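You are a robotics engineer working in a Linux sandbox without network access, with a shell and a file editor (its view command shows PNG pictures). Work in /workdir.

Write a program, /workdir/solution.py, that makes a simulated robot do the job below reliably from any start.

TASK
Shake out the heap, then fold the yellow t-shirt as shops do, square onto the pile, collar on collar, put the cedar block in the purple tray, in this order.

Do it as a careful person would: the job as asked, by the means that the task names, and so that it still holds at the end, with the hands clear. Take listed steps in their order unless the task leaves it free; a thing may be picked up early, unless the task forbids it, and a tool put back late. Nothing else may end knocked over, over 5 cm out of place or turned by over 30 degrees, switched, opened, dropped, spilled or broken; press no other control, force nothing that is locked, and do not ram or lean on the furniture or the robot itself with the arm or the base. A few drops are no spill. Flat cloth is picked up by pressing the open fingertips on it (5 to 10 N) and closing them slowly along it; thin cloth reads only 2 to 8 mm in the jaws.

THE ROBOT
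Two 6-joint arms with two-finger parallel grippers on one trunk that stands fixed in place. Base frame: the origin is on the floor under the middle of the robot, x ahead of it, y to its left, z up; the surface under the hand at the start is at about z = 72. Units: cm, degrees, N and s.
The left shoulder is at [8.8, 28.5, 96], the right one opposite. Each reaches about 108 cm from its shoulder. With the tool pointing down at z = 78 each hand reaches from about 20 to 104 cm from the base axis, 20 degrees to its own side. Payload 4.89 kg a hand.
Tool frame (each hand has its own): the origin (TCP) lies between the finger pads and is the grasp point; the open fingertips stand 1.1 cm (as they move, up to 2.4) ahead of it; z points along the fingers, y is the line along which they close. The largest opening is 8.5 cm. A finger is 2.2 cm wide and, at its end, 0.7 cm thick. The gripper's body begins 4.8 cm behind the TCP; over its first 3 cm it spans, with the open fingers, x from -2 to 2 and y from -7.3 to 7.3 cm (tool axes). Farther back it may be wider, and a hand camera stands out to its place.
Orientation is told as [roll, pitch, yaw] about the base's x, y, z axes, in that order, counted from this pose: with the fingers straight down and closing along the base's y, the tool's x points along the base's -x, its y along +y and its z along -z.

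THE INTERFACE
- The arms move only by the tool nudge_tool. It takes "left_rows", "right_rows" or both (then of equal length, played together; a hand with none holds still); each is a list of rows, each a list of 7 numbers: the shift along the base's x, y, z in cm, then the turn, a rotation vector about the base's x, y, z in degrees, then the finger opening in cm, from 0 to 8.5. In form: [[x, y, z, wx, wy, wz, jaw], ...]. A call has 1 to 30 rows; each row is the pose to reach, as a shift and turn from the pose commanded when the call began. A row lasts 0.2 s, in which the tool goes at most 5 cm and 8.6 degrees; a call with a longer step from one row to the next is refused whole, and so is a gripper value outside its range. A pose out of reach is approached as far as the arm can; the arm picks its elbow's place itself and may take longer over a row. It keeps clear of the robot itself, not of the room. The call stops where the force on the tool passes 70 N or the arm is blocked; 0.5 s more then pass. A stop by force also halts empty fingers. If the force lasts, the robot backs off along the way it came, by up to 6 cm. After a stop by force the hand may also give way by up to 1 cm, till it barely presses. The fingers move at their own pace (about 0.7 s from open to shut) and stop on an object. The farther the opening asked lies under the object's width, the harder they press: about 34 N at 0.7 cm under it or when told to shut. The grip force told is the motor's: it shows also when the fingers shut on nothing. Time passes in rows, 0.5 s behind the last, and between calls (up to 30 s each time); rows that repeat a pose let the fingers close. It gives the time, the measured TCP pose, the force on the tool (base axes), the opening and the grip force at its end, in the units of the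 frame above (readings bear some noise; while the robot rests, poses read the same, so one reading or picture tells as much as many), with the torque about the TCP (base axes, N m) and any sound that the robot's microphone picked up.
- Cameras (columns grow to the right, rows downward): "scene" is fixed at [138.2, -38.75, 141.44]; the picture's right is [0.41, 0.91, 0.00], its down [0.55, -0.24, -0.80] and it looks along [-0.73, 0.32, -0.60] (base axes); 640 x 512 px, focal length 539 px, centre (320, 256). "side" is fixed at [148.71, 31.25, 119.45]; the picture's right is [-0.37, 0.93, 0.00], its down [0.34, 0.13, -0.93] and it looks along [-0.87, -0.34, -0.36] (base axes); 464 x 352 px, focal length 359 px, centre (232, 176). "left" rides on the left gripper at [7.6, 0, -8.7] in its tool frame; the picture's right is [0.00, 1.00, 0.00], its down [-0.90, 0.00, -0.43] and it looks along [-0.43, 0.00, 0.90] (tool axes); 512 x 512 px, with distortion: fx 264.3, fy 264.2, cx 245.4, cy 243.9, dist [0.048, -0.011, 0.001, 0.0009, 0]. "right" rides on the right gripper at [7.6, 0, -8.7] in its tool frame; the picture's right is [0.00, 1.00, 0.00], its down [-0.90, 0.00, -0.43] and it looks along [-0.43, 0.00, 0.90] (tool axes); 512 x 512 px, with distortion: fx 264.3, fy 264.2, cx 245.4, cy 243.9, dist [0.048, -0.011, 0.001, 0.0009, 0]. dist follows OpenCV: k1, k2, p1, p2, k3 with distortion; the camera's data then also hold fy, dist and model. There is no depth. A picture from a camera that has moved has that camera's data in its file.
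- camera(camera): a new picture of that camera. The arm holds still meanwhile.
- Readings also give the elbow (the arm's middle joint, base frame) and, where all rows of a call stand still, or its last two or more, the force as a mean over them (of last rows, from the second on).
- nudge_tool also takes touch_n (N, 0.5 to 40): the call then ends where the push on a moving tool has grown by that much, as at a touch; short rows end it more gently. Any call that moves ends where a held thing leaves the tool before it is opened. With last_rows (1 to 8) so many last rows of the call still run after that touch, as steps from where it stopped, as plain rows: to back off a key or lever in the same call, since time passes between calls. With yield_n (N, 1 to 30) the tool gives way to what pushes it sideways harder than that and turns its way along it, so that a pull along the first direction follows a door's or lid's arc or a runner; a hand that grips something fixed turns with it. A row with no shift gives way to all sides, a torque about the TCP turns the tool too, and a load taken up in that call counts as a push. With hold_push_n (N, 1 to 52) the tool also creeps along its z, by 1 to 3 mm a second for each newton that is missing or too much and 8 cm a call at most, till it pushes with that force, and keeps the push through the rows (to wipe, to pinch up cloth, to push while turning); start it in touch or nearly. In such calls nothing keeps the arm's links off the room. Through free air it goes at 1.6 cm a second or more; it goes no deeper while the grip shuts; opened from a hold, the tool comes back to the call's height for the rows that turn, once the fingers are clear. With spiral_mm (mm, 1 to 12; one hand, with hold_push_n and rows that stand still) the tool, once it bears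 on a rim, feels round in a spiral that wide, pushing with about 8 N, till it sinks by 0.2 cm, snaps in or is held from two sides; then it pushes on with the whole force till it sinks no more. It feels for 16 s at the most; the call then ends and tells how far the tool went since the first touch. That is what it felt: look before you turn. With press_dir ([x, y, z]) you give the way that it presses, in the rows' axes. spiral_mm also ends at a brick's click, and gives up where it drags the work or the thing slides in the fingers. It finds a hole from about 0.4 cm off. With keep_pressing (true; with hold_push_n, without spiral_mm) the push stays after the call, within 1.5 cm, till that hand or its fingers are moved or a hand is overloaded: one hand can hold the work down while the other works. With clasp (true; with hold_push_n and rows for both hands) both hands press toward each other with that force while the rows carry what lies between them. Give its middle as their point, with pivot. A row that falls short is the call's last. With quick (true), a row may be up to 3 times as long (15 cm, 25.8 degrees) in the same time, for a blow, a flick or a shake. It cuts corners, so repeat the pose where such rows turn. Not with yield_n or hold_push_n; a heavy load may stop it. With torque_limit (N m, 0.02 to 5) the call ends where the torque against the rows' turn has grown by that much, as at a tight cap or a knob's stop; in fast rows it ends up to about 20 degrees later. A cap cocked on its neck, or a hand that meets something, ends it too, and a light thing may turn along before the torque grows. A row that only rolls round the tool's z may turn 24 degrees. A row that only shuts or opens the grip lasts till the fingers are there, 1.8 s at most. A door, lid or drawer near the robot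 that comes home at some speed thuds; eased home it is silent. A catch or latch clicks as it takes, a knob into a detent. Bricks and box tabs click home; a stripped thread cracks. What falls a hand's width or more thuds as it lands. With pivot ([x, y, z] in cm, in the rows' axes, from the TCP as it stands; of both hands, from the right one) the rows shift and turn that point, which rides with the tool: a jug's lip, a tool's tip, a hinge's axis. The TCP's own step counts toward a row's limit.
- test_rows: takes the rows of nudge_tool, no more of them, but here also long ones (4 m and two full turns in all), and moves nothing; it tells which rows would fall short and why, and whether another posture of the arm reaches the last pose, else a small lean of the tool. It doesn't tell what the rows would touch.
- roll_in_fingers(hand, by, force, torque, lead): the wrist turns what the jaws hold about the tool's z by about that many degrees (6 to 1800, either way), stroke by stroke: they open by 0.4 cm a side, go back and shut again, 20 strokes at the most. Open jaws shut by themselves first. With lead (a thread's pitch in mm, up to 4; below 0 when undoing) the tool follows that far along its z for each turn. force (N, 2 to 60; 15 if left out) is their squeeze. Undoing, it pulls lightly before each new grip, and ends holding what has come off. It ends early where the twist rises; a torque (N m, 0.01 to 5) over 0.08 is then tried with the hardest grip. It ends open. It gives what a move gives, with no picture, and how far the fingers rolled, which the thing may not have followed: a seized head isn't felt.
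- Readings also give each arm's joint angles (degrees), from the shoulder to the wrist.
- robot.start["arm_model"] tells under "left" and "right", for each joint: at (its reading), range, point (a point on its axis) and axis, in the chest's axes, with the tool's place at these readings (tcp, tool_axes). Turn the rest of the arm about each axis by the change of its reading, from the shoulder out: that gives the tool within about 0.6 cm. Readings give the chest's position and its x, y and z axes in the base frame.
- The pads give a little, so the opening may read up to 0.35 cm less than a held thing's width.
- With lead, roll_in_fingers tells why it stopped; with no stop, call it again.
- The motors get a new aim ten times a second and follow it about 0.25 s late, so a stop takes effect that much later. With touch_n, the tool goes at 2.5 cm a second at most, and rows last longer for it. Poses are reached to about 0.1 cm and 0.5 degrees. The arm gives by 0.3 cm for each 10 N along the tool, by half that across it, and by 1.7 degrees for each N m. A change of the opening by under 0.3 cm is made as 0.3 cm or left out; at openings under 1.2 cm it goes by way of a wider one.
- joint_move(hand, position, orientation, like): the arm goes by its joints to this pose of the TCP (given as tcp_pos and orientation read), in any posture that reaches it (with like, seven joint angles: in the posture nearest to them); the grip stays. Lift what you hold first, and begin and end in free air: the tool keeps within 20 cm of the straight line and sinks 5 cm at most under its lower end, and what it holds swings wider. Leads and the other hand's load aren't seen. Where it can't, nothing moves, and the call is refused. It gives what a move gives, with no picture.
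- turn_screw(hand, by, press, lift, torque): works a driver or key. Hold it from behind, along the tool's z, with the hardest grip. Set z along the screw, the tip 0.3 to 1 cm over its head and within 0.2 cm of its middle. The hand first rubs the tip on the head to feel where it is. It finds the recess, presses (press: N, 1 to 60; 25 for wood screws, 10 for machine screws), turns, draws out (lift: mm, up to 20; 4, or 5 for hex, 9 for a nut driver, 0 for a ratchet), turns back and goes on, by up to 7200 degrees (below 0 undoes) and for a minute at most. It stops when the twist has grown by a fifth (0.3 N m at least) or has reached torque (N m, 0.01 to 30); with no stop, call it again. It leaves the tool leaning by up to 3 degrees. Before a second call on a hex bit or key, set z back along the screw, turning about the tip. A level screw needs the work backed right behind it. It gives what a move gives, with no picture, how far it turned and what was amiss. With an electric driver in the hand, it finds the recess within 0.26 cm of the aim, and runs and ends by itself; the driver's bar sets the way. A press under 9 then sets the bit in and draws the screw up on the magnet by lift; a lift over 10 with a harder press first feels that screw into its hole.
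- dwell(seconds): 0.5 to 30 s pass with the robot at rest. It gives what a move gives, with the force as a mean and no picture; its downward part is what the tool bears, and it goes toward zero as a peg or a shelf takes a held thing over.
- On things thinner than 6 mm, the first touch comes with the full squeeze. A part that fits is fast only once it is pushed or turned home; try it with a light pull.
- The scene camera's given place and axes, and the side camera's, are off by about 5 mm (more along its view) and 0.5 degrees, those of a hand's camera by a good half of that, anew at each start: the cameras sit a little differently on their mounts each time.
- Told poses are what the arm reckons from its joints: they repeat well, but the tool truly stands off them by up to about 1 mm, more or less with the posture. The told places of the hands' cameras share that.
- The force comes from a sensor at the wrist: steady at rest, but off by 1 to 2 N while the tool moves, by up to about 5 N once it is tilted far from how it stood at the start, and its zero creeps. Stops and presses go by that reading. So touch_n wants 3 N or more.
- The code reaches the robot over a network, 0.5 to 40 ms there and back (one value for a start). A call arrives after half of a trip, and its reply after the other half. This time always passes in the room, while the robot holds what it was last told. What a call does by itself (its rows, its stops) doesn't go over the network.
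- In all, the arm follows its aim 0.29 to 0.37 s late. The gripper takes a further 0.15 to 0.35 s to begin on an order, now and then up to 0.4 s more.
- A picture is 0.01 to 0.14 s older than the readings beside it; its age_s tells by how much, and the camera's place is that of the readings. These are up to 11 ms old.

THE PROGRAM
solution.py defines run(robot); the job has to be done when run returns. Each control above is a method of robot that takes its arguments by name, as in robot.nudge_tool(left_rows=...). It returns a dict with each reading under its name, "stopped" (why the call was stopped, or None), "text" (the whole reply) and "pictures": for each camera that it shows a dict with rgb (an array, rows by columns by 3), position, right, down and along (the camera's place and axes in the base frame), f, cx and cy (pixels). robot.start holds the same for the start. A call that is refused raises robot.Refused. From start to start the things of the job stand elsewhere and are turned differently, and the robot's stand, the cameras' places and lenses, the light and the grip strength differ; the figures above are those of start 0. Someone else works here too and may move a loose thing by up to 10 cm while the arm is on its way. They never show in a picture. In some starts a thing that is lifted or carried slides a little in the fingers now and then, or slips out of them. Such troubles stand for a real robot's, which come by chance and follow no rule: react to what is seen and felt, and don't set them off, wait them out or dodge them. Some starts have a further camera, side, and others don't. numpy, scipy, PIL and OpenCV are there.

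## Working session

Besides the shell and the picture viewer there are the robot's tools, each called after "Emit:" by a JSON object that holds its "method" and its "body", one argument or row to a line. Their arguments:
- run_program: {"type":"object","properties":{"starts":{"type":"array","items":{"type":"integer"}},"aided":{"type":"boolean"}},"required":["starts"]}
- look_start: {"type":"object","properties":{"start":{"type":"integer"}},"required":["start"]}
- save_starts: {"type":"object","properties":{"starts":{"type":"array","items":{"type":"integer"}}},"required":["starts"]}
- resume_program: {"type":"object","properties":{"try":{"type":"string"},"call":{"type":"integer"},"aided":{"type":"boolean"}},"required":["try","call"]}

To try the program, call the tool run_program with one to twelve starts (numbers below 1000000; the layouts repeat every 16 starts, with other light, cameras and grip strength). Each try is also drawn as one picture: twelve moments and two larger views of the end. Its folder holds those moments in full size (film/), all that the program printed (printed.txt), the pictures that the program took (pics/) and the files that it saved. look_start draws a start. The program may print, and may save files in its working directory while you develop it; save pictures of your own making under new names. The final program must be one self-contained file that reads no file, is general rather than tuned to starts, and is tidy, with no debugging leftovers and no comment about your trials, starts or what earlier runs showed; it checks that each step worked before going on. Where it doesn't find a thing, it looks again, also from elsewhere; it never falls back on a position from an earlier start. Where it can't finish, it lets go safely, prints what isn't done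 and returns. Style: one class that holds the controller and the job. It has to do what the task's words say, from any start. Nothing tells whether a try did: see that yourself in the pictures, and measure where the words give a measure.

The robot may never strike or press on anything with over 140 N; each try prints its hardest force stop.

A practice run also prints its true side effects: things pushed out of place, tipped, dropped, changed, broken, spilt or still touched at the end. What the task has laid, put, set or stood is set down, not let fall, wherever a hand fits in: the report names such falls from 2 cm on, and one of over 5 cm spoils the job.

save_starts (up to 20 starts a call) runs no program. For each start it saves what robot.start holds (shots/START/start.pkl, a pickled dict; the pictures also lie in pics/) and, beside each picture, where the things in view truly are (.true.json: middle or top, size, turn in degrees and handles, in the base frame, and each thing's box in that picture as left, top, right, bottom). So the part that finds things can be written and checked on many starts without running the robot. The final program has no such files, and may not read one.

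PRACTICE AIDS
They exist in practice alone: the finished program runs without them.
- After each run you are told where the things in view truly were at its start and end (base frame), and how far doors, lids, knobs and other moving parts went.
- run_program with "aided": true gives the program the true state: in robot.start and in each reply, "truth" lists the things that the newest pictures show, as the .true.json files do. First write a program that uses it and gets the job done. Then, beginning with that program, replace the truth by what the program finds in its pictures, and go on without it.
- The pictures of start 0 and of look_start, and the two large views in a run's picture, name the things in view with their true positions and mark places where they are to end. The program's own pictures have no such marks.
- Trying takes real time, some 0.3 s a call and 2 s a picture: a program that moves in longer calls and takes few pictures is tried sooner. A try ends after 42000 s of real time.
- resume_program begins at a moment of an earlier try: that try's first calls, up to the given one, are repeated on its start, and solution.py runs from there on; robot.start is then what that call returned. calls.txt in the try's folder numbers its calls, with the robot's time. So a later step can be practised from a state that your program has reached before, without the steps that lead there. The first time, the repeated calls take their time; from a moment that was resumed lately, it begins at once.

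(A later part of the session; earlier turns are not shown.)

```bash
cd /workdir; sed -n 1,420p dev/main.py
```

```text
"""Shakes out a t-shirt, folds it as shops do, lays it on the pile and puts the block in the tray."""
import itertools

import cv2
import numpy as np
from scipy import ndimage, optimize
from scipy.spatial.transform import Rotation

HANDS = ("left", "right")
SIDE = {"left": 1.0, "right": -1.0}
OTHER = {"left": "right", "right": "left"}
BASE = {hand: np.array([6.0, 42.0 * SIDE[hand], 96.0]) for hand in HANDS}
TABLE = 72.0
AHEAD = np.array([1.0, 0.0])
UP = np.array([0.0, 0.0, 1.0])
TOOL_DOWN = np.diag([-1.0, 1.0, -1.0])

# A pose is a vector: the point between the fingertips, the yaw, the wrist's lean (x, y) and the opening.
TIP, XY, YAW, LEAN, JAW = slice(0, 3), slice(0, 2), 3, slice(4, 6), 6

# Pictures are redrawn on a level map of the room.
CELL = 0.25
CORNER = np.array([10.0, -95.0])
GRID = CORNER + CELL * np.stack(np.meshgrid(np.arange(500), np.arange(780), indexing="ij"), -1)

# Half of the flat shirt's outline, as (along from the hem, across from the middle).
SHIRT = np.array([(0, 0), (0, 15.5), (25, 16), (25.2, 18), (29, 19.8), (34, 18.8), (37, 15), (38, 13),
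                  (41.6, 6.5), (42.8, 5.2), (41.8, 2.5), (41.6, 0)])
FLAT = np.vstack([SHIRT, SHIRT[-2:0:-1] * (1, -1)])
LENGTH = SHIRT[:, 0].max()
HEM = 2 * SHIRT[1, 1]
PILE = 4.7
INSET = 2.0
ROUNDS = 7


def unit(v):
    v = np.asarray(v, float)
    return v / (np.linalg.norm(v, axis=-1, keepdims=True) + 1e-9)


def across(v):
    """The level vector turned a quarter to the left."""
    return np.array([-v[1], v[0]])


def heading(v):
    return float(np.degrees(np.arctan2(v[1], v[0])))


def direction(angle):
    return np.array([np.cos(np.radians(angle)), np.sin(np.radians(angle))])


def nearest(angle, to, period=360.0):
    """The angle, shifted by whole periods as near as can be to another."""
    return to + (angle - to + period / 2) % period - period / 2


def pose(xy, height, yaw=0.0, lean=(0.0, 0.0), jaw=0.0):
    return np.array([xy[0], xy[1], TABLE + height, yaw, lean[0], lean[1], jaw], float)


def shifted(p, xy=(0.0, 0.0), up=0.0, jaw=None):
    p = p + [xy[0], xy[1], up, 0, 0, 0, 0]
    if jaw is not None:
        p[JAW] = jaw
    return p


def rotation(p):
    return Rotation.from_rotvec([-p[5], p[4], 0.0], degrees=True) * Rotation.from_rotvec(UP * p[YAW], degrees=True)


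def backward(p):
    """The unit vector from the fingertips to the wrist."""
    tilt = np.radians(np.hypot(p[4], p[5]))
    return np.append(unit(p[LEAN]) * np.sin(tilt), np.cos(tilt))


def tcp(p):
    finger = np.sqrt(5.7 ** 2 - (max(p[JAW], 1.0) / 2 - 0.5) ** 2) - 3.2
    return p[TIP] + backward(p) * finger


def cells(points):
    """Map coordinates of level points, for sampling."""
    return np.moveaxis((np.asarray(points) - CORNER) / CELL, -1, 0)


def sample(image, points):
    return ndimage.map_coordinates(image, cells(points), order=1, mode="nearest")


def resampled(ring, step):
    """Evenly spaced points round a closed outline."""
    ring = np.vstack([ring, ring[:1]])
    run = np.append(0.0, np.cumsum(np.linalg.norm(np.diff(ring, axis=0), axis=1)))
    stops = np.linspace(0.0, run[-1], max(int(run[-1] / step), 8), endpoint=False)
    return np.stack([np.interp(stops, run, ring[:, k]) for k in (0, 1)], 1)


def outline(mask):
    """The outline of a region, counter-clockwise, a point every 0.4 cm."""
    rings = cv2.findContours(mask.astype(np.uint8), cv2.RETR_EXTERNAL, cv2.CHAIN_APPROX_NONE)[0]
    ring = CORNER + CELL * max(rings, key=len)[:, 0, ::-1]
    if cv2.contourArea(ring.astype(np.float32), oriented=True) < 0:
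        ring = ring[::-1]
    return resampled(ndimage.gaussian_filter1d(ring, 1.0, axis=0, mode="wrap"), 0.4)


def regions(mask, least, most=np.inf):
    """The connected regions with an area between two bounds (square cm), the largest first."""
    labels, _ = ndimage.label(mask)
    areas = np.bincount(labels.ravel())[1:] * CELL ** 2
    return [ndimage.binary_fill_holes(labels == k + 1) for k in np.argsort(-areas) if least <= areas[k] <= most]


def rectangle(mask):
    """A region's middle, its long axis, its length and its width."""
    box = cv2.boxPoints(cv2.minAreaRect(GRID[mask].astype(np.float32))).astype(float)
    short, long = sorted((box[1] - box[0], box[2] - box[1]), key=np.linalg.norm)
    return box.mean(0), unit(long), np.linalg.norm(long), np.linalg.norm(short)


def hull(mask):
    filled = np.zeros(mask.shape, np.uint8)
    cv2.fillConvexPoly(filled, cv2.convexHull(cv2.findNonZero(mask.astype(np.uint8))), 1)
    return filled > 0


def depth_in(mask):
    """How far each cell lies inside a region (cm)."""
    return cv2.distanceTransform(mask.astype(np.uint8), cv2.DIST_L2, cv2.DIST_MASK_PRECISE) * CELL


def placed(frame, points):
    """Points given as (along, across) in a frame (x, y, heading), on the table."""
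    along = direction(frame[2])
    return frame[:2] + np.asarray(points, float) @ np.array([along, across(along)])


def local(frame, points):
    along = direction(frame[2])
    return (points - frame[:2]) @ np.array([along, across(along)]).T


class ShirtFolder:
    """The controller of both arms, and the job."""

    def __init__(self, robot):
        self.robot = robot
        self.state = robot.start
        self.aim = {hand: self.measured(hand, pose(AHEAD, 0, jaw=min(self.width(hand), 8.5))) for hand in HANDS}
        self.table = (np.abs(GRID[..., 0] - 68) < 18) & (np.abs(GRID[..., 1]) < 25)
        self.room = self.pile = self.size = self.tray = self.block = self.shirt = None

    # ---- the arms

    def width(self, hand):
        return self.state[hand + "_grip_width"]

    def force(self, hand):
        return np.array(self.state[hand + "_contact_force"], float)

    def measured(self, hand, like):
        """The hand's pose as it reads, with the opening of another pose and its yaw near that one's."""
        turn = Rotation.from_euler("xyz", self.state[hand + "_orientation"], degrees=True)
        axis = turn.apply(UP)
        p = pose(AHEAD, 0, lean=unit(axis[:2]) * np.degrees(np.arccos(min(axis[2], 1.0))), jaw=like[JAW])
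        p[YAW] = nearest((rotation(p).inv() * turn).as_rotvec(degrees=True)[2], like[YAW])
        p[TIP] += self.state[hand + "_tcp_pos"] - tcp(p)
        return p

    @staticmethod
    def joints(hand, p):
        """The arm's wrist, the knuckle before it, its plane's normal and its span from the base."""
        tool = -backward(p)
        wrist = tcp(p) - 24.2 * tool
        flat = (wrist - BASE[hand])[:2]
        angle = heading(flat) + SIDE[hand] * np.degrees(np.arcsin(min(1.0, 13.4 / np.linalg.norm(flat))))
        left = np.append(across(direction(angle)), 0.0)
        knuckle = wrist - 10.0 * unit(np.cross(tool, left))
        return wrist, knuckle, left, knuckle + 13.4 * SIDE[hand] * left - BASE[hand]

    def spare(self, hand, p):
        """How much reach the arm has left (cm)."""
        return 81.6 - np.linalg.norm(self.joints(hand, p)[3])

    def twist(self, hand, p):
        """The angle of the arm's last joint."""
        wrist, knuckle, left, _ = self.joints(hand, p)
        link, facing = unit(wrist - knuckle), rotation(p).apply([1.0, 0.0, 0.0])
        angle = np.degrees(np.arctan2(np.cross(link, facing) @ backward(p), link @ facing))
        return nearest(angle, p[YAW] - heading(left) + 90)

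    def links(self, hand, p):
        """The arm as a chain of balls: their middles and radii."""
        wrist, knuckle, left, span = self.joints(hand, p)
        base, inward, link = BASE[hand], -SIDE[hand] * left, unit(wrist - knuckle)
        length = np.linalg.norm(span)
        along = np.clip((length ** 2 + 42.5 ** 2 - 39.2 ** 2) / (2 * length), -42.5, 42.5)
        elbow = base + unit(span) * along + np.cross(unit(span), left) * np.sqrt(42.5 ** 2 - along ** 2)
        lens_side, closing, tool = (rotation(p).as_matrix() @ TOOL_DOWN).T
        palm = tcp(p) - 7.5 * tool
        spread = closing * (1.5 + 0.42 * p[JAW])
        lens = palm + 7.6 * lens_side - 2.5 * tool
        parts = [(base + 13.8 * inward, elbow + 13.8 * inward, 6.0), (elbow, base + span, 5.0),
                 (base + span, knuckle + inward, 5.0), (knuckle - link, wrist + link, 5.0),
                 (wrist - tool, palm - 3 * tool, 4.8), (palm - spread, palm + spread, 2.6),
                 (lens, lens - 2 * tool, 3.2), (palm, p[TIP] - 1.5 * tool, 1.5 + 0.4 * p[JAW])]
        steps = np.linspace(0, 1, 12)[:, None]
        return np.vstack([a + steps * (b - a) for a, b, _ in parts]), np.repeat([r for *_, r in parts], len(steps))

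    def gap(self, poses):
        """The least gap between the two arms (cm)."""
        (p, r), (q, s) = (self.links(hand, poses[hand]) for hand in HANDS)
        return float((np.linalg.norm(p[:, None] - q[None], axis=2) - r[:, None] - s[None]).min())

    def margin(self, ways):
        """How well the arms can follow their ways together; below 0 they can't."""
        worst = np.inf
        for left, right in zip(ways["left"], ways["right"]):
            poses = {"left": left, "right": right}
            worst = min(worst, self.gap(poses))
            for hand, p in poses.items():
                worst = min(worst, 20 * self.spare(hand, p), (168 - abs(self.twist(hand, p))) / 2)
        return worst

    def reaching(self, hand, p, toward=None):
        """The pose, leant toward the arm's base no more than its reach needs."""
        if self.spare(hand, p) >= 0.6:
            return p
        toward = unit(BASE[hand][:2] - p[XY]) if toward is None else toward
        leant = p.copy()
        leant[LEAN] = 68.0 * toward
        low, high = 0.0, 1.0
        for _ in range(7):
            share = (low + high) / 2
            low, high = (low, share) if self.spare(hand, p + share * (leant - p)) >= 0.6 else (share, high)
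        return p + high * (leant - p)

    def play(self, paths, **options):
        """Plays one pose a row, and tells whether the hands got to the end."""
        count = max(len(path) for path in paths.values())
        for first in range(0, count, 30):
            rows, ends = {}, {}
            for hand, path in paths.items():
                part = (path + [path[-1]] * (count - len(path)))[first:first + 30]
                origin, undo = tcp(self.aim[hand]), rotation(self.aim[hand]).inv()
                rows[hand + "_rows"] = [np.r_[tcp(p) - origin, (rotation(p) * undo).as_rotvec(degrees=True),
                                              np.clip(p[JAW], 0.0, 8.5)].tolist() for p in part]
                ends[hand] = part[-1]
            self.state = self.robot.nudge_tool(**rows, **options)
            self.odd()  # dev
            found = {hand: self.measured(hand, end) for hand, end in ends.items()}
            arrived = not self.state["stopped"] and all(
                np.linalg.norm(found[hand][TIP] - end[TIP]) < 1.8 and np.abs(found[hand] - end)[3:6].max() < 7
                for hand, end in ends.items())
            self.aim.update(ends if arrived else found)
            if not arrived:
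                return False
        return True

    def rows(self, ways, step=4.8, turn=8.3):
        """Cuts the hands' ways (poses or lists of poses, passed together) into rows."""
        ways = {hand: way if isinstance(way, list) else [way] for hand, way in ways.items()}
        paths = {hand: [self.aim[hand]] for hand in ways}
        for k in range(max(len(way) for way in ways.values())):
            legs = {hand: (paths[hand][-1], way[min(k, len(way) - 1)]) for hand, way in ways.items()}
            for count in itertools.count(1):
                if all(self.short(a, b, count, step, turn) for a, b in legs.values()):
                    break
            for hand, (a, b) in legs.items():
                paths[hand] += list(np.linspace(a, b, count + 1)[1:])
        return {hand: path[1:] for hand, path in paths.items()}

    @staticmethod
    def short(a, b, count, step, turn):
        """Whether so many rows from one pose to another each keep within a shift and a turn."""
        if np.linalg.norm((b - a)[TIP]) > count * step:
            return False
        poses = np.linspace(a, b, count + 1)
        return all(np.linalg.norm(tcp(q) - tcp(p)) <= step
                   and np.degrees((rotation(q) * rotation(p).inv()).magnitude()) <= turn
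                   for p, q in zip(poses, poses[1:]))

    def move(self, ways, step=4.8, turn=8.3):
        """Takes the hands along their ways, leaning them where their reach needs it."""
        paths = {hand: [p if self.spare(hand, p) > 0.2 else self.reaching(hand, p) for p in path]
                 for hand, path in self.rows(ways, step, turn).items()}
        for _ in range(4):
            if self.play(self.rows(paths, 4.95, 8.55)):
                return
            if self.state["stopped"]:
                break
            apart = sum(np.linalg.norm(np.array(path)[:, TIP] - self.aim[hand][TIP], axis=1)
                        for hand, path in paths.items())
            paths = {hand: path[min(np.argmin(apart) + 2, len(path) - 1):] for hand, path in paths.items()}
        raise RuntimeError("an arm was held up: %s" % (self.state["stopped"] or "out of reach"))

    @staticmethod
    def rest(hand):
        return pose((50.0, 32.0 * SIDE[hand]), 30.0, jaw=4.0)

    def travel(self, goals, height=16.0):
        """Takes the hands to their goals over the things on the table and clear of each other."""
        goals = {**self.aim, **goals}

        def raised(poses):
            return {hand: self.reaching(hand, shifted(p, up=max(0.0, TABLE + height - p[2])))
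                    for hand, p in poses.items()}

        start, end = raised(self.aim), raised(goals)
        rest = {hand: self.rest(hand) for hand in HANDS}
        detours = [[]] + [[{**start, hand: end[hand]}] for hand in HANDS]
        detours += [[{**start, hand: rest[hand]}, {**end, hand: rest[hand]}] for hand in HANDS]
        detours += [[{**start, first: rest[first]}, rest, {**rest, last: end[last]}]
                    for first in HANDS for last in HANDS]
        choices = []
        for detour in detours:
            stops = [start, *detour, end]
            ways = {hand: [self.reaching(hand, p) for a, b in zip(stops, stops[1:])
                           for p in np.linspace(a[hand], b[hand], 6)[1:]] for hand in HANDS}
            choices.append((min(self.gap(dict(zip(HANDS, pair))) for pair in zip(*ways.values())), stops))
            if choices[-1][0] >= min(1.0, self.gap(start) - 0.1, self.gap(end) - 0.1):
                break
        stops = [self.aim, *max(choices, key=lambda choice: choice[0])[1], goals]
        stops = [b for a, b in zip(stops, stops[1:]) if any(np.abs(a[h] - b[h]).max() > 0.05 for h in HANDS)]
        if stops:
            self.move({hand: [stop[hand] for stop in stops] for hand in HANDS})

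    # ---- the eyes

    @staticmethod
    def redrawn(picture, height):
        """A picture's colours on the map at some height, and how much each cell's view is worth."""
        rays = np.dstack([GRID, np.full(GRID.shape[:2], TABLE + height)]) - picture["position"]
        axes = np.array([picture["right"], picture["down"], picture["along"]])
        x, y, depth = np.moveaxis((rays @ axes.T).astype(np.float32), -1, 0)
        x, y = (np.clip(c / np.maximum(depth, 1e-3), -1.5, 1.5) for c in (x, y))
        k1, k2, p1, p2, k3 = picture.get("dist", np.zeros(5))
        r2 = x * x + y * y
        gain = 1 + r2 * (k1 + r2 * (k2 + r2 * k3))
        u = (x * gain + 2 * p1 * x * y + p2 * (r2 + 2 * x * x)) * picture["f"] + picture["cx"]
        v = (y * gain + p1 * (r2 + 2 * y * y) + 2 * p2 * x * y) * picture.get("fy", picture["f"]) + picture["cy"]
        past_fingers = (y < 0.1) | ((np.abs(x) < 0.26) & (y < 0.5))
        seen = (depth > 1) & (u > 1) & (u < picture["rgb"].shape[1] - 2) & (v > 1) & past_fingers
        rgb = cv2.remap(picture["rgb"], u.astype(np.float32), v.astype(np.float32), cv2.INTER_LINEAR)
        return rgb.astype(np.float32) + 4, seen * (2500 / (np.maximum(depth, 1) ** 2 * (1 + r2))) ** 3

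    def tints(self, pictures, height):
        """Redness, blueness and lightness against the table's, as logarithms, from several pictures."""
        total, weights = 0.0, 1e-9
        for picture in pictures:
            rgb, weight = self.redrawn(picture, height)
            tones = rgb[self.table & (weight > 0)][::7]
            red, blue = np.log(tones[:, ::2] / tones[:, 1:2]).T
            tones = tones[(np.abs(red - 0.1) < 0.2) & (np.abs(blue + 0.22) < 0.22)]
            if len(tones):
                total = total + rgb / np.median(tones, axis=0) * weight[..., None]
                weights = weights + weight
        if np.ndim(weights) == 0:
            raise RuntimeError("the table is not in view")
        rgb = np.log(cv2.GaussianBlur((total + 1e-9) / weights[..., None], (0, 0), 0.7))
        return rgb[..., 0] - rgb[..., 1], rgb[..., 2] - rgb[..., 1], np.where(weights > 1e-8, rgb[..., 1], np.nan)

    def coloured(self, pictures, height):
        """Where the table shows yellow, red or purple, and where it is seen at all."""
        red, blue, light = self.tints(pictures, height)
        inside = depth_in(self.table) > 2.0
        masks = {"yellow": (blue < -0.33) & (red < 0.2 - 0.35 * blue) & (depth_in(~self.table) < 4.0),
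                 "red": (red > 0.2) & (red > 0.15 - 0.45 * blue) & (blue < 0.3) & inside,
                 "purple": (blue > 0.35) & (red > 0.0) & inside}
        return {"seen": ~np.isnan(light), **{name: ndimage.binary_opening(mask) for name, mask in masks.items()}}

    def pictures(self, hands=HANDS):
        return [self.robot.camera(camera=hand)["pictures"][hand] for hand in hands]

    def viewpoint(self, hand, spot, distance):
        """A pose from which the hand's camera looks down on a spot, as steeply as the arm can."""
        home = unit(BASE[hand][:2] - spot)
        for lean in range(0, 50, 5):
            p = pose(spot + 2.0 * AHEAD + home * (distance - 10) * np.sin(np.radians(lean)),
                     (distance - 10) * np.cos(np.radians(lean)), lean=home * lean, jaw=8.5)
            if self.spare(hand, p) > 0.6:
                break
        return p

    def look(self, spot, distance=52.0):
        """Pictures of a spot from both hands, side by side over it."""
        spot = np.clip(spot, (45.0, -25.0), (78.0, 25.0))
        self.travel({hand: self.viewpoint(hand, spot + (0.0, 14.0 * SIDE[hand]), distance) for hand in HANDS})
        return self.pictures()

    def look_closely(self, hand, spot, distance):
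        """A picture of a spot from one hand, with the other at rest."""
        self.travel({hand: self.viewpoint(hand, spot, distance), OTHER[hand]: self.rest(OTHER[hand])})
        return self.pictures([hand])

    def survey(self):
        """Finds the table, the things on it and the room that is free to work in."""
        pictures = []
        for x, y, lean in ((48, 26, 0), (48, 26, -30), (42, 42, 10), (58, 42, -15)):
            self.travel({hand: pose((x, y * SIDE[hand]), 54.0, lean=(lean, 0), jaw=8.5) for hand in HANDS})
            pictures += self.pictures()
            if len(pictures) >= 4 and self.chart(pictures):
                return
        raise RuntimeError("the shirt or the pile is not to be seen")

    def chart(self, pictures):
        red, blue, light = self.tints(pictures, 0.0)
        light = np.nan_to_num(light, nan=-9.0)
        rough = ndimage.uniform_filter(np.abs(light - ndimage.uniform_filter(light, 7)), 7)
        plain = (np.abs(red) < 0.07) & (np.abs(blue) < 0.11) & (np.abs(light) < 0.7) & (rough < 0.03)
        cores = regions(depth_in(plain) > 5.0, 500.0)
        if not cores:
            return False
        middle, axis, length, width = rectangle(depth_in(~cores[0]) < 5.5)
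        self.table = (np.abs(local(np.append(middle, heading(axis)), GRID)) < (length / 2, width / 2)).all(2)
```

```bash
cd /workdir; sed -n 420,720p dev/main.py
```

```text
        self.table = (np.abs(local(np.append(middle, heading(axis)), GRID)) < (length / 2, width / 2)).all(2)
        masks = self.coloured(pictures, 1.5)
        shirts, piles, trays = regions(masks["yellow"], 120.0), regions(masks["red"], 150.0), self.trays(masks)
        if self.pile is None and piles:
            self.pile = np.append(GRID[piles[0]].mean(0), 0.0)
            self.room = self.table & (depth_in(~hull(piles[0] | trays[0] if trays else piles[0])) > 2.0)
        if self.pile is None or not shirts:
            return False
        self.shirt = shirts[0]
        self.tray = next((GRID[tray].mean(0) for tray in trays), None)
        self.block = next((GRID[block].mean(0) for block in self.blocks(masks)), None)
        return True

    @staticmethod
    def trays(masks):
        return regions(ndimage.binary_opening(masks["purple"], np.ones((7, 7))), 25.0)

    def blocks(self, masks):
        return [mask for mask in regions(masks["red"], 6.0, 50.0)
                if rectangle(mask)[2] < 9.0 and rectangle(mask)[3] > 1.8
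                and np.abs(local(self.pile, GRID[mask].mean(0))).max() > 14.0]

    def free_spot(self, size, wanted):
        """The middle of a free rectangle of the table, as near as can be to a wanted spot."""
        window = np.round(np.array(size) / CELL).astype(int)
        taken = ~self.room | (self.block is not None and np.linalg.norm(GRID - self.block, axis=2) < 3.5)
        blocked = ndimage.uniform_filter(taken.astype(np.float32), window) * size[0] * size[1]
        cost = np.linalg.norm((GRID - wanted) * (1.5, 1.0), axis=2) + 0.7 * blocked
        return GRID[np.unravel_index(np.argmin(cost), cost.shape)]

    def measure_pile(self):
        """Takes the pile's middle and the heading of its collar from close above."""
        hand = "left" if self.pile[1] > 0 else "right"
        for distance in (42.0, 52.0):
            masks = self.coloured(self.look_closely(hand, self.pile[:2], distance), 3.5)
            for top in regions(masks["red"], 150.0)[:1]:
                middle, _, length, width = rectangle(top)
                self.pile[:2], self.size = middle, np.array([length, width]) + 0.7
                if masks["seen"][depth_in(~top) < 1.0].all():
                    axis = self.side_axis(top)
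                    along = (GRID[top] - middle) @ axis
                    notched = np.sum(along > along.max() - 1.5) < np.sum(along < along.min() + 1.5)
                    self.pile[2] = heading(axis if notched else -axis)
                    self.note('pile', self.pile, self.size)  # dev
                    return
        raise RuntimeError("the pile is not to be seen")

    @staticmethod
    def side_axis(mask):
        """The direction of the line midway between an oblong region's long sides."""
        middle, axis, length, _ = rectangle(mask)
        points = local(np.append(middle, heading(axis)), GRID[mask])
        inner = points[np.abs(points[:, 0]) < length / 2 - 3.5]
        return direction(heading(axis) + np.degrees(np.arctan(np.polyfit(inner[:, 0], inner[:, 1], 1)[0])))

    def see_shirt(self, spot, height=0.4):
        """Takes the shirt's region from above a spot, going after it if it isn't all in view."""
        for attempt in range(4):
            pictures = self.look(spot, 52.0 + 4 * attempt)
            masks = self.coloured(pictures, height)
            found = regions(masks["yellow"], 120.0)
            self.block = next((GRID[block].mean(0) for block in self.blocks(masks)), self.block)
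            if found:
                self.shirt = found[0]
                if masks["seen"][depth_in(~self.shirt) < 1.0].all():
                    break
            else:
                self.survey()
            spot = GRID[self.shirt].mean(0)
        self.snap(pictures, height)  # dev
        return pictures

    def fit(self, model, frame):
        """The frame in which an outline fits the shirt best, with little regard to the sleeves."""
        model = resampled(model, 0.8)
        outside = depth_in(~self.shirt) - depth_in(self.shirt)
        weight = np.where((model[:, 0] > 24.0) & (np.abs(model[:, 1]) > 12.0), 0.1, 1.0)
        return optimize.least_squares(lambda f: weight * sample(outside, placed(f, model)), frame, loss="cauchy",
                                      f_scale=0.5, x_scale=(1, 1, 3), max_nfev=30).x

    def hem(self):
        """The frame of the shirt, if a straight hem with square corners shows."""
        ring = outline(self.shirt)
        before, after = unit(ring - np.roll(ring, 8, 0)), unit(np.roll(ring, -8, 0) - ring)
        bend = np.degrees(np.arctan2(before[:, 0] * after[:, 1] - before[:, 1] * after[:, 0], (before * after).sum(1)))
        corners = np.flatnonzero((bend > 45) & (bend == ndimage.maximum_filter1d(bend, 17, mode="wrap")))
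        outside = depth_in(~self.shirt) - depth_in(self.shirt)
        found = []
        for i, j in itertools.permutations(corners, 2):
            edge = ring[j] - ring[i]
            if abs(np.linalg.norm(edge) - HEM) < 4.0 and (j - i) % len(ring) * 0.4 < HEM + 7.0:
                frame = np.append((ring[i] + ring[j]) / 2, heading(across(edge)))
                half = np.linalg.norm(edge) / 2
                model = [(0, w) for w in np.linspace(-half, half, 15)]
                model += [(s, side * half) for s in np.arange(2, 17, 2) for side in (1, -1)]
                found.append((np.abs(sample(outside, placed(frame, model))).mean(), frame, ring[[i, j]]))
        self.note('hems', [(round(e, 2), f) for e, f, c in found])  # dev
        error, frame, ends = min(found, key=lambda item: item[0], default=(np.inf, None, None))
        return (frame, ends) if error < 1.6 else (None, None)

    def shows_front(self, pictures, frame):
        """Whether the front's deep neckline shows under the collar."""
        along, side = np.meshgrid(np.arange(LENGTH - 11, LENGTH, 0.1), np.arange(-7, 7, 0.1), indexing="ij")
        angles = np.radians(np.linspace(-60, 60, 25))
        scores = []
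        for picture in pictures:
            light = sample(np.log(self.redrawn(picture, 0.4)[0][..., :2].sum(2)), placed(frame, np.dstack([along, side])))
            groove = ndimage.gaussian_filter(light, 7.0) - ndimage.gaussian_filter(light, 1.5)
            scores.append(max(np.percentile(ndimage.map_coordinates(
                groove, [(11 - top - deep * np.cos(angles)) * 10, (7 + shift + half * np.sin(angles)) * 10], order=1), 35)
                for top in np.arange(0.2, 2.3, 0.2) for deep in (4.6, 5.1, 5.6) for half in (5.0, 5.5, 6.0)
                for shift in np.arange(-1.2, 1.3, 0.4)))
        self.note('front', np.array(scores) * 1000)  # dev
        return np.mean(scores) > 0.02

    # ---- handling cloth

    def pinching(self, hand, spot, out, thick=0.2, jaw=4.0):
        """The pose with one fingertip on the cloth at a spot and the other on the table outside its edge."""
        for turned in (False, True):
            if turned:
                sideways = across(unit(BASE[hand][:2] - spot))
                out = sideways if sideways @ out > 0 else -sideways
            yaw = nearest(heading(out) - 90, -60 * SIDE[hand], 180.0)
            p = pose(spot + out * jaw / 2, thick / 2, yaw, out * np.degrees(0.6 * thick / jaw), jaw)
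            if self.spare(hand, p) >= 0.6:
                break
        p = self.reaching(hand, p)
        return shifted(p, up=1.1 * np.linalg.norm(np.cross(backward(p)[:2].tolist() + [0], np.append(out, 0)))), out

    def pinch(self, grips, press=7.0):
        """Presses the open fingertips down and sweeps the outer one in. Tells whether all hands hold cloth."""
        self.travel({hand: shifted(p, up=2.0) for hand, (p, _) in grips.items()}, 13.0)
        free = {hand: self.force(hand)[2] for hand in grips}
        goals = {hand: shifted(p, up=-0.25) for hand, (p, _) in grips.items()}
        for _ in range(5):
            self.move({hand: [p, p] for hand, p in goals.items()}, step=1.2)
            lack = {hand: press - (self.force(hand)[2] - free[hand]) for hand in grips}
            self.show('down')  # dev
            goals = {hand: shifted(p, up=-0.35 if lack[hand] > press - 1 else -lack[hand] / 33.0)
                     for hand, p in goals.items()}
            if all(-12.0 < lack[hand] < press - 2.0 for hand in grips):
                break
        paths = {}
        for hand, p in goals.items():
            out = grips[hand][1]
            openings = np.r_[np.linspace(p[JAW], 0.0, 6), 0.0, 0.0, 0.0]
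            closed = np.minimum(p[JAW] - np.r_[p[JAW], openings[:-1]], p[JAW] - 0.5)
            paths[hand] = [shifted(p, across(out) * 0.15 * (1 - k % 2) - out * closed[k] / 2, jaw=opening)
                           for k, opening in enumerate(openings)]
        self.play(paths)
        self.show('pinched')  # dev
        return self.holding(grips)

    def holding(self, hands):
        return all(self.width(hand) > 0.1 for hand in hands)

    def release(self, hands=HANDS, jaw=3.0):
        """Opens the fingers where they are and draws them out of the cloth."""
        ways = {}
        for hand in hands:
            p, back = shifted(self.aim[hand], jaw=max(jaw, self.aim[hand][JAW])), backward(self.aim[hand])
            ways[hand] = [shifted(p, up=0.2 * k) for k in range(1, 5)]
            ways[hand] += [shifted(p, back[:2] * out, 0.8 + rise + back[2] * out) for out, rise in ((2, 0), (6, 2))]
        self.move(ways)

    def corner_grip(self, hand, tip, inset=3.0, thick=0.3):
        """The pinch of the shirt's corner at a tip of its outline."""
        near = GRID[self.shirt]
        inward = unit(near[np.linalg.norm(near - tip, axis=1) < 6.0].mean(0) - tip)
        return self.pinching(hand, tip + inward * inset, -inward, thick)

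    def far_ends(self):
        """The two points of the shirt's outline that lie farthest apart."""
        ring = outline(self.shirt)
        apart = np.linalg.norm(ring[:, None] - ring[None], axis=2)
        return ring[list(np.unravel_index(np.argmax(apart), apart.shape))]

    def trailing_ends(self, drawn):
        """The two corners that hung lowest when the shirt was laid by drawing it in some direction."""
        ring = outline(self.shirt)
        ends = np.array([ring[np.argmax(ring @ (side * across(drawn) - drawn))] for side in (0.8, -0.8)])
        if np.linalg.norm(ends[0] - ends[1]) < 18.0:
            sides = ring[[np.argmax(ring @ across(drawn)), np.argmin(ring @ across(drawn))]]
            ends[1] = sides[np.argmax(np.linalg.norm(sides - ends[0], axis=1))]
        return ends

    def sleeve_ends(self, frame):
        """The upper corners of the two cuffs."""
        ring = outline(self.shirt)
        return np.array([ring[np.argmax(local(frame, ring) @ (0.6, side))] for side in (1, -1)])

    def fetch(self, middle):
        """Draws the heap by its nearest end to where both hands reach it."""
        spot = GRID[self.shirt].mean(0)
        hand = "left" if spot[1] > middle[1] else "right"
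        pictures = self.look_closely(hand, spot, 42.0)
        self.shirt = next(iter(regions(self.coloured(pictures, 0.8)["yellow"], 120.0)), self.shirt)
        self.snap(pictures, 0.8)  # dev
        goal = middle - (0.0, 16.0 * SIDE[hand])
        tip = min(self.far_ends(), key=lambda end: -SIDE[hand] * (spot - end)[1])
        self.travel({OTHER[hand]: pose((35.0, -45.0 * SIDE[hand]), 30.0, jaw=4.0)})
        if self.pinch({hand: self.corner_grip(hand, tip, thick=0.6)}):
            start = self.aim[hand]
            yaw = start[YAW] + nearest(heading(goal - tip) - heading(tip - spot), 0.0)
            way = np.linspace(shifted(start, up=5.0), pose(goal, 4.0, np.clip(yaw, -60 * SIDE[hand] - 80,
                                                                               -60 * SIDE[hand] + 80)), 8)
            self.move({hand: [self.reaching(hand, p) for p in [*way, shifted(way[-1], up=-3.0)]]}, step=4.0)
        self.release([hand], 4.0)

    def turned(self, hand, grip, normal, spot, height, turn=0.0, over=0.0):
        """The pose in which a grip follows its edge, turned level by an angle and turned over by a share."""
        slant = nearest(heading(grip[1]) - heading(normal), 0.0)
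        edge = direction(heading(normal) + turn)
        outward = direction(slant) * (np.cos(np.pi * over), 1.0) @ np.array([edge, across(edge)])
        return self.reaching(hand, pose(spot, height, grip[0][YAW] + turn - 2 * slant * over,
                                        35.0 * min(1.0, 2 * over) * outward))

    def easiest(self, grips, ways):
        """Of the two ways round that each hand can pinch, those that leave most room: the margin, grips and ways."""
        turns = {}
        for hand in HANDS:
            twists = np.array([self.twist(hand, p) for p in [grips[hand][0], *ways[hand]]])
            turns[hand] = sorted((0, 180, -180), key=lambda turn: np.abs(twists + turn).max())[:2]
        choices = []
        for pair in itertools.product(*turns.values()):
            whole = {hand: [p + np.eye(7)[YAW] * turn for p in [grips[hand][0], *ways[hand]]]
                     for hand, turn in zip(HANDS, pair)}
            choices.append((self.margin(whole), {hand: (whole[hand][0], grips[hand][1]) for hand in HANDS},
                            {hand: whole[hand][1:] for hand in HANDS}))
            if choices[-1][0] > 3.0:
                break
        return max(choices, key=lambda choice: choice[0])

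    def held_way(self, grips, normal, stops, half):
        """The hands' poses while they hold an edge: each stop is its middle, height, turn and share turned over."""
        start = heading(grips["left"][0][XY] - grips["right"][0][XY])
        return {hand: [self.turned(hand, grips[hand], normal, middle + SIDE[hand] * half * direction(start + turn),
                                   height, turn, over) for middle, height, turn, over in stops] for hand in HANDS}

    def lay_out(self, ends, normal, options, length):
        """Lifts the shirt by two corners, pulls it taut, shakes it and lays it down by drawing it along.

        The normal points out of the edge between the corners, if they have one. Each option is (its merit, the
        middle of the place, the direction to draw in, whether to turn the shirt over). Gives that direction,
        or None if the shirt didn't stay in both hands.
        """
        plans = []
        for pair in (ends, ends[::-1]):
            grips = {hand: self.corner_grip(hand, end) for hand, end in zip(HANDS, pair)}
            edge = grips["left"][0][XY] - grips["right"][0][XY]
            for (merit, middle, drawn, flip), side in itertools.product(options, (1, -1)):
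                line = side * across(drawn)
                turn = nearest(heading(line) - heading(edge), 0.0)
                if line[1] < -0.5 or edge[1] < -15.0 or abs(turn) > 125:
                    continue
                if normal is not None and flip != (direction(heading(normal) + turn) @ drawn < 0):
                    continue
                first, last = middle - drawn * (length / 2 + 1.0), middle + drawn * (length / 2 - 2.0)
                here = ends.mean(0)
                stops = [(here, 8.0, 0.0, 0.2), (here, 24.0, 0.0, 0.4), ((here + middle) / 2, 47.0, turn / 3, 0.5),
                         ((middle + first) / 2, 47.0, turn, 0.5), (first, length + 2.0, turn, 0.5)]
                stops += [(first + f * (last - first), (1 - f) * (length - 4.0) + 1.2, turn, 0.5 + f * f / 2)
                          for f in np.linspace(0.1, 1.0, 5)]
                stops = [(*stop[:3], stop[3] * flip) for stop in stops]
                ways = self.held_way(grips, drawn if normal is None else normal, stops[1::2],
                                     min(np.linalg.norm(edge) / 2, 15.0))
                margin, chosen, _ = self.easiest(grips, ways)
                plans.append((min(margin, 3.0) + merit - abs(turn) / 100, chosen, stops, drawn))
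        self.note('plans', np.array([p[0] for p in plans]))  # dev
        _, grips, stops, drawn = max(plans, key=lambda plan: plan[0])
        normal = drawn if normal is None else normal
        if not self.pinch(grips):
            self.release()
            return None
        half = np.linalg.norm(self.aim["left"][XY] - self.aim["right"][XY]) / 2
        self.move(self.held_way(grips, normal, stops[:4], np.clip(half - 0.5, 10.0, 21.0)))
        self.show('lifted')  # dev
        if self.holding(HANDS):
            half = self.stretch() - 0.3
            self.shake(drawn)
        self.peek()  # dev
        kept = self.holding(HANDS)
        self.move(self.held_way(grips, normal, stops[4:], np.clip(half, 10.0, 21.0)), step=4.0)
        self.show('laid')  # dev
        self.release()
        return drawn if kept else None

    def stretch(self):
        """Moves the hands apart until the cloth between them is taut. Gives half their distance."""
        line = self.aim["left"][XY] - self.aim["right"][XY]
        room = np.clip(23.0 - np.linalg.norm(line) / 2, 0.5, 8.0)
        ways = {hand: [self.reaching(hand, shifted(self.aim[hand], SIDE[hand] * unit(line) * room * f))
                       for f in (0.25, 0.5, 0.75, 1.0)] for hand in HANDS}
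        self.play(self.rows(ways, step=0.5), touch_n=3.5)
        self.show('taut')  # dev
        return np.linalg.norm(self.aim["left"][XY] - self.aim["right"][XY]) / 2

    def shake(self, way):
        """Flaps the hanging shirt to and fro, then lets it come to rest."""
        line = unit(self.aim["left"][XY] - self.aim["right"][XY])
```

```bash
cd /workdir; sed -n 720,980p dev/main.py; cat dev/dev.py dev/r2.py
```

```text
        line = unit(self.aim["left"][XY] - self.aim["right"][XY])
        beats = [(4, -5), (4, -5), (-4, 0), (-4, 0), (4, -6), (-3, 0), (3, -6), (-3, 0), (0, -6), (0, 0)] + [(0, 0)] * 4
        self.play({hand: [self.reaching(hand, shifted(self.aim[hand], way * out * 0.8 - SIDE[hand] * line * 0.5, up))
                          for out, up in beats] for hand in HANDS}, quick=True)

    def turn_over(self, takes, normal, height):
        """Folds an edge over in an arc. Each take is (spot, outward direction, thickness, goal).

        Tells whether both hands got hold of the cloth; if not, it stays where it was.
        """
        plans = []
        for pair in (takes, takes[::-1]):
            grips, ways = {}, {}
            for hand, (spot, out, thick, goal) in zip(HANDS, pair):
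                grips[hand] = self.pinching(hand, spot, out, thick)
                arc = 0.3 * np.linalg.norm(goal - spot)
                ways[hand] = [self.turned(hand, grips[hand], normal, spot + (goal - spot) * (1 - np.cos(np.pi * f)) / 2,
                                          0.3 + f * (height - 0.3) + arc * np.sin(np.pi * f), over=f)
                              for f in np.linspace(0.125, 1.0, 8)]
            margin, grips, ways = self.easiest(grips, ways)
            leaning = sum(np.linalg.norm(grips[hand][0][LEAN]) for hand in HANDS)
            plans.append((min(margin, 3.0) - leaning / 10, grips, ways))
        self.note('plans', np.array([p[0] for p in plans]))  # dev
        _, grips, ways = max(plans, key=lambda plan: plan[0])
        held = self.pinch(grips)
        if held:
            self.move(ways, step=3.0)
            self.show('folded')  # dev
            self.peek()  # dev
        self.release(jaw=2.5)
        return held

    # ---- the job

    def lies_flat(self, frame):
        """The shirt's fitted frame, and how far its outline is from that of a flat shirt (cm)."""
        frame = self.fit(FLAT, frame)
        ring = local(frame, outline(self.shirt))
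        sleeves = (ring[:, 0] > 20.0) & (np.abs(ring[:, 1]) > 11.0)
        body = [abs(cv2.pointPolygonTest(FLAT.astype(np.float32), tuple(p), True)) for p in ring[~sleeves].tolist()]
        hidden = [18.5 - np.max(side * ring[sleeves, 1], initial=0.0) for side in (1, -1)]
        length = ring[:, 0].max() - np.median(ring[ring[:, 0] < 6.0, 0]) if np.any(ring[:, 0] < 6.0) else 0.0
        self.note('flat', frame, max(body), hidden[0], hidden[1], length)  # dev
        return frame, max(*body, *hidden, LENGTH - length)

    def shake_out(self):
        """Gets the shirt flat and face down, its hem the way that the pile's collar points. Gives its frame."""
        wanted = AHEAD * np.sign(direction(self.pile[2])[0])
        drawn, hem_lays = None, 0
        for attempt in range(ROUNDS):
            lengthwise, sideways = self.free_spot((46, 52), (62, 0)), self.free_spot((38, 52), (58, 0))
            self.note('places', lengthwise, sideways, 'wanted', wanted)  # dev
            spot = GRID[self.shirt].mean(0)
            if np.linalg.norm(spot - lengthwise) > 22.0:
                self.fetch(lengthwise)
                drawn, spot = None, lengthwise
            pictures = self.see_shirt(spot if drawn is None else lengthwise if drawn[0] else sideways)
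            if np.linalg.norm(GRID[self.shirt].mean(0) - lengthwise) > 22.0:
                continue
            frame, ends = self.hem()
            flat = False
            if frame is not None:
                frame, error = self.lies_flat(frame)
                flat = error < 2.0 + 0.1 * attempt
            if frame is None or (hem_lays >= 2 and not flat):
                if frame is not None:
                    ends = self.sleeve_ends(frame)
                else:
                    ends = self.far_ends() if drawn is None else self.trailing_ends(drawn)
                drawn = self.lay_out(ends, None, [(0.0, lengthwise, way, False) for way in (AHEAD, -AHEAD)], 36.0)
                hem_lays = 0
                continue
            front = flat and self.shows_front(pictures, frame)
            if flat and not front and direction(frame[2]) @ wanted < -0.97:
                return frame
            options = [(-2.0 * (flip != front), sideways, across(way), flip)
                       for way in (AHEAD, -AHEAD) for flip in (False, True)]
            options += [(4.0, lengthwise, wanted, front)] * int(flat)
            drawn = self.lay_out(ends, -direction(frame[2]), options, LENGTH)
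            hem_lays += 1
        raise RuntimeError("the shirt would not lie flat")

    def edge_at(self, frame, along, side):
        """How far out the shirt's edge lies on one side, at some distance from the hem."""
        points = local(frame, GRID[self.shirt])
        return np.max(side * points[np.abs(points[:, 0] - along) < 0.8, 1], initial=0.0)

    def fold_sides(self, frame):
        """Folds both sides in with their sleeves, to the pile's width. Gives the strip's frame."""
        half, model = self.size[1] / 2 - 0.2, resampled(FLAT, 0.4)
        for side in (1.0, -1.0):
            model[:, 1] = side * np.minimum(side * model[:, 1], half)
            for _ in range(3):
                ring = local(frame, outline(self.shirt)) * (1.0, side)
                cuff = ring[np.argmax(ring @ (0.6, 1.0))]
                out, takes = side * across(direction(frame[2])), []
                for along, slack, thick in ((ring[ring[:, 1] > half, 0].min() + 2.4, -0.6, 0.2),
                                            (cuff[0] - 0.8, 0.5, 0.3)):
                    far = self.edge_at(frame, along, side) - 2.5
                    spot, goal = placed(frame, [(along, side * far), (along, side * (2 * half - far + slack))])
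                    takes.append((spot, out, thick, goal))
                    self.note('take', along, far)  # dev
                held = self.turn_over(takes, out, 1.2)
                self.see_shirt(placed(frame, (LENGTH / 2, 0.0)), 0.7)
                if held:
                    break
            frame = self.fit(model, frame)
            edges = np.array([self.edge_at(frame, along, side) for along in np.arange(2.5, LENGTH - 4.0, 1.5)])
            self.note('side', frame, edges)  # dev
            if np.abs(edges - half).max() > 1.6:
                self.doubt("a side did not fold straight")
        return frame

    def corners(self, frame, end):
        """The left and right corner at one end of the shirt, in its frame."""
        ring = local(frame, outline(self.shirt))
        return np.array([ring[np.argmax(ring @ (0.8 * end, side))] for side in (1, -1)])

    def fold_hem(self, frame):
        """Folds the hem up to the shoulders."""
        for _ in range(3):
            top = local(frame, GRID[self.shirt])[:, 0].max()
            takes = []
            for side, corner in zip((1, -1), self.corners(frame, -1)):
                spot = corner + (INSET, -side * INSET)
                goal = (top - 2.8 - INSET, side * (self.edge_at(frame, top - 6.0, side) - 0.2 - INSET))
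                takes.append((placed(frame, spot), direction(frame[2] + side * 135), 0.4, placed(frame, goal)))
            held = self.turn_over(takes, -direction(frame[2]), 2.0)
            self.see_shirt(placed(frame, (0.7 * LENGTH, 0.0)), 1.0)
            if held:
                break

    def package(self, toward):
        """The folded shirt's frame, headed near some direction, its length and width, and how far it bulges."""
        middle, axis, _, _ = rectangle(self.shirt)
        frame = np.append(middle, nearest(heading(axis), heading(toward), 90.0))
        points = local(frame, GRID[self.shirt])
        inner = points[np.abs(points[:, 0]) < 0.33 * np.ptp(points[:, 0])]
        frame[2] += np.degrees(np.arctan(np.polyfit(inner[:, 0], inner[:, 1], 1)[0]))
        points = local(frame, GRID[self.shirt])
        low, high = points.min(0), points.max(0)
        frame[:2] = placed(frame, (low + high) / 2)
        return frame, high - low, 1 - len(points) * CELL ** 2 / np.prod(high - low)

    def carry_to_pile(self):
        """Hangs the folded shirt by its far corners and draws it onto the pile, front up. Tells whether it did."""
        frame, size, hollow = self.package(AHEAD)
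        self.note('package', frame, size, hollow)  # dev
        if np.abs(size - self.size).max() > 2.2 or hollow > 0.16:
            self.doubt("the folded shirt is not the pile's size")
        pile = np.append(self.pile[:2], nearest(self.pile[2], 0.0, 180.0))
        spots = {hand: corner - (INSET, SIDE[hand] * INSET) for hand, corner in zip(HANDS, self.corners(frame, 1))}
        grips = {hand: self.pinching(hand, placed(frame, spots[hand]), direction(frame[2] + SIDE[hand] * 45), 0.8, 4.5)
                 for hand in HANDS}
        far = "right" if pile[1] > 0 else "left"
        hang, turn, normal = size[0] / 2 + spots[far][0], pile[2] - frame[2], direction(frame[2])
        touch = {hand: placed(pile, (size[0] / 2 + 1.5, spots[hand][1])) for hand in HANDS}
        short = np.zeros(2)
        while self.spare(far, self.turned(far, grips[far], normal, touch[far] + short, PILE + hang + 2.0)) < 0.3:
            short += 0.2 * (-AHEAD if short[0] > -2.0 else unit(BASE[far][:2] - touch[far]))
        self.note('short', short, 'spots', spots['left'], spots['right'])  # dev
        ways = {}
        for hand, spot in spots.items():
            first, last = touch[hand] + short, placed(pile, spot * (-1, 1) + (min(0.0, short[0] + 2.0), 0.0))
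            stops = [(placed(frame, spot - (back, 0.0)), height, 0.0, over)
                     for back, height, over in ((2.5, 7.0, 0.2), (10.0, 18.0, 0.4), (13.0, PILE + hang + 3.0, 0.5))]
            stops += [((stops[-1][0] + first) / 2, PILE + hang + 3.0, turn / 2, 0.5), (first, PILE + hang + 2.0, turn, 0.5)]
            stops += [(first + f * (last - first), PILE + 1.6 + (1 - f) * (hang - 3.0), turn, 0.5 + f / 2)
                      for f in np.linspace(0.0, 1.0, 6)]
            ways[hand] = [self.turned(hand, grips[hand], normal, *stop) for stop in stops]
        margin, grips, ways = self.easiest(grips, ways)
        self.note('margin', margin)  # dev
        if self.pinch(grips, 9.0):
            self.move({hand: way[:3] for hand, way in ways.items()}, step=3.5)
            self.show('hung')  # dev
            self.peek()  # dev
            if self.holding(HANDS):
                self.move({hand: way[3:5] for hand, way in ways.items()}, step=3.5)
                self.show('over')  # dev
                self.peek()  # dev
                self.move({hand: way[5:] for hand, way in ways.items()}, step=2.0)
                self.show('laid')  # dev
                self.peek()  # dev
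                self.release(jaw=2.5)
                return True
            self.move({hand: way[1::-1] + [shifted(grips[hand][0], up=1.0, jaw=0.0)] for hand, way in ways.items()})
        self.release(jaw=2.5)
        return False

    def see_pile(self):
        """Takes the shirt's region from close above the pile."""
        pictures = self.look_closely("left" if self.pile[1] > 0 else "right", self.pile[:2], 44.0)
        found = regions(self.coloured(pictures, PILE + 0.8)["yellow"], 120.0)
        if found:
            self.shirt = found[0]
        self.snap(pictures, PILE + 0.8, self.pile[:2])  # dev
        frame, size, hollow = self.package(direction(self.pile[2]))
        self.note('on pile', local(self.pile, frame[:2]), nearest(frame[2] - self.pile[2], 0.0), size, hollow)  # dev
        return bool(found)

    def find(self, finder, spot, height, distance):
        """The middle and long axis of a small thing, from close above; None if it isn't near the spot."""
        hand = min(HANDS, key=lambda hand: np.linalg.norm(spot - BASE[hand][:2]))
        pictures = self.look_closely(hand, spot, distance)
        masks = self.coloured(pictures, height)
        self.snap(pictures, height, spot)  # dev
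        for mask in finder(masks):
            middle, axis, length, width = rectangle(mask)
            self.note('found', middle, heading(axis), length, width)  # dev
            if np.linalg.norm(middle - spot) < 16.0 and masks["seen"][depth_in(~mask) < 0.8].all():
                return middle, axis
        return None

    def block_pose(self, hand, spot, axis, height, jaw):
        """The pose with the jaws along an axis."""
        return self.reaching(hand, pose(spot, height, nearest(heading(axis) - 90, 0.0, 180.0), jaw=jaw))

    def lower(self, hand, goal):
        """Goes down until the hand or what it holds touches. Gives how far above the goal that was."""
        self.play(self.rows({hand: goal}, step=0.5), touch_n=4.0)
        return self.aim[hand][2] - goal[2]

    def move_block(self, hand, block, goal, floor):
        """Takes the block by its ends, carries it low and sets it down. Each place is a middle and a long axis."""
        self.travel({hand: self.block_pose(hand, *block, 3.2, 8.0), OTHER[hand]: self.rest(OTHER[hand])}, 12.0)
        if self.lower(hand, self.block_pose(hand, *block, 0.4, 8.0)) < 0.6:
            self.move({hand: shifted(self.aim[hand], jaw=3.8)})
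            self.show('gripped')  # dev
            if abs(self.width(hand) - 4.7) < 0.6:
                spot, axis = goal
                entry = spot - 20.0 * axis * np.sign(axis[1] * spot[1])
                stops = [(*block, 1.6), (entry, axis, 1.6), ((3 * entry + spot) / 4, axis, 4.6), (spot, axis, 4.6)]
                stops = stops if floor else [stops[0], (spot, axis, 1.6)]
                self.move({hand: [self.block_pose(hand, *stop, 3.8) for stop in stops]}, step=3.5)
                self.show('carried')  # dev
                self.lower(hand, self.block_pose(hand, spot, axis, floor - 0.2, 3.8))
                self.show('set')  # dev
        self.move({hand: shifted(self.aim[hand], jaw=max(6.5, self.aim[hand][JAW]))})
        self.move({hand: self.reaching(hand, shifted(self.aim[hand], up=9.0))})

    def stow_block(self):
        """Puts the block in the tray, by way of the table's middle if one arm doesn't reach both."""
        for _ in range(8):
            tray = self.tray is not None and self.find(self.trays, self.tray, 1.8, 40.0)
            block = self.block is not None and self.find(self.blocks, self.block, 1.1, 34.0)
            if not tray or not block:
                self.survey()
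                continue
            self.tray, self.block = tray[0], block[0]
            if np.all(np.abs(local(np.append(tray[0], heading(tray[1])), block[0])) < (5.5, 2.0)):
                return
            hand = "left" if tray[0][1] > 0 else "right"
            if self.spare(hand, pose(block[0], 3.0)) > 0.6:
                self.block = tray[0]
                self.move_block(hand, block, tray, 0.6)
            else:
                self.block = self.free_spot((24, 24), (62, 0))
                self.move_block(OTHER[hand], block, (self.block, across(AHEAD)), 0.0)
        raise RuntimeError("the block would not go in the tray")
import time
T0 = time.time()
np.set_printoptions(precision=1, suppress=True, linewidth=200)
def _note(self, *a):
    with open('log.txt', 'a') as f:
        print(f'[{time.time()-T0:5.0f} {self.state["clock"]:5.1f}]', *[np.round(x, 1).tolist() if isinstance(x, np.ndarray) else round(float(x), 2) if isinstance(x, (float, np.floating)) else x for x in a], file=f)
def _show(self, tag):
    self.note(' ', tag, *[x for h in HANDS for x in ('|', str(self.measured(h, self.aim[h])[:6]).replace('  ',' ').replace('  ',' '), 'F', self.force(h), 'T', (np.array(self.state[h+'_wrist_torque'])*100).round()[:2], 'w', self.width(h), 'j', round(self.state[h+'_joint angles'][6]), round(self.twist(h,self.aim[h])))])
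def _odd(self):
    odd = [l for l in self.state['text'].split('\n') if not l.startswith(('clock', 'left_', 'right_', 'chest', 'left joints', 'right joints')) and 'as was asked' not in l]
    if odd: self.note('    !', ' / '.join(odd)[:240])
def _snap(self, pictures, height, mid=None):
    self.n = getattr(self, 'n', 0) + 1
    rgb, w = self.redrawn(pictures[0], height)
    for p in pictures[1:]:
        r2, w2 = self.redrawn(p, height); rgb = np.where((w2 > w)[..., None], r2, rgb); w = np.maximum(w, w2)
    im = np.clip(rgb - 4, 0, 255).astype(np.uint8); im[w == 0] //= 2
    edge = ndimage.binary_dilation(self.shirt, iterations=2) & ~ndimage.binary_dilation(self.shirt); im[edge] = (0, 0, 255)
    c = cells(GRID[self.shirt].mean(0) if mid is None else mid).astype(int); im = np.pad(im, ((120, 120), (120, 120), (0, 0)))
    im = np.ascontiguousarray(im[c[0]:c[0] + 240, c[1]:c[1] + 240][::-1, ::-1, ::-1])
    cv2.putText(im, f'{self.n} t{self.state["clock"]:.0f}', (2, 12), 0, .4, (255, 0, 0), 1)
    cv2.imwrite(f'snap_{self.n:02d}.png', im); self.note('snap', self.n, GRID[self.shirt].mean(0), int(self.shirt.sum() * CELL ** 2))
def _peek(self):
    self.robot.camera(camera='side' if 'side' in self.robot.start['pictures'] and self.robot.start['pictures']['side']['position'][0] > 100 else 'scene')
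ShirtFolder.note, ShirtFolder.show, ShirtFolder.odd, ShirtFolder.snap, ShirtFolder.peek = _note, _show, _odd, _snap, _peek
ShirtFolder.doubt = lambda self, why: self.note('DOUBT', why)
def run(robot):
    import traceback
    b = ShirtFolder(robot)
    b.survey(); b.note('chart', b.pile, b.tray, b.block)
    b.measure_pile()
    try:
        frame = b.shake_out(); b.note('FLAT', frame)
        frame = b.fold_sides(frame); b.note('SIDES', frame)
        b.fold_hem(frame); b.note('HEM')
        b.note('CARRY', b.carry_to_pile())
        b.see_pile(); b.peek()
    except Exception:
        b.note(traceback.format_exc()); b.release()
    try:
        b.stow_block(); b.note('BLOCK')
    except Exception:
        b.note(traceback.format_exc())
    b.travel({h: b.rest(h) for h in HANDS})
```

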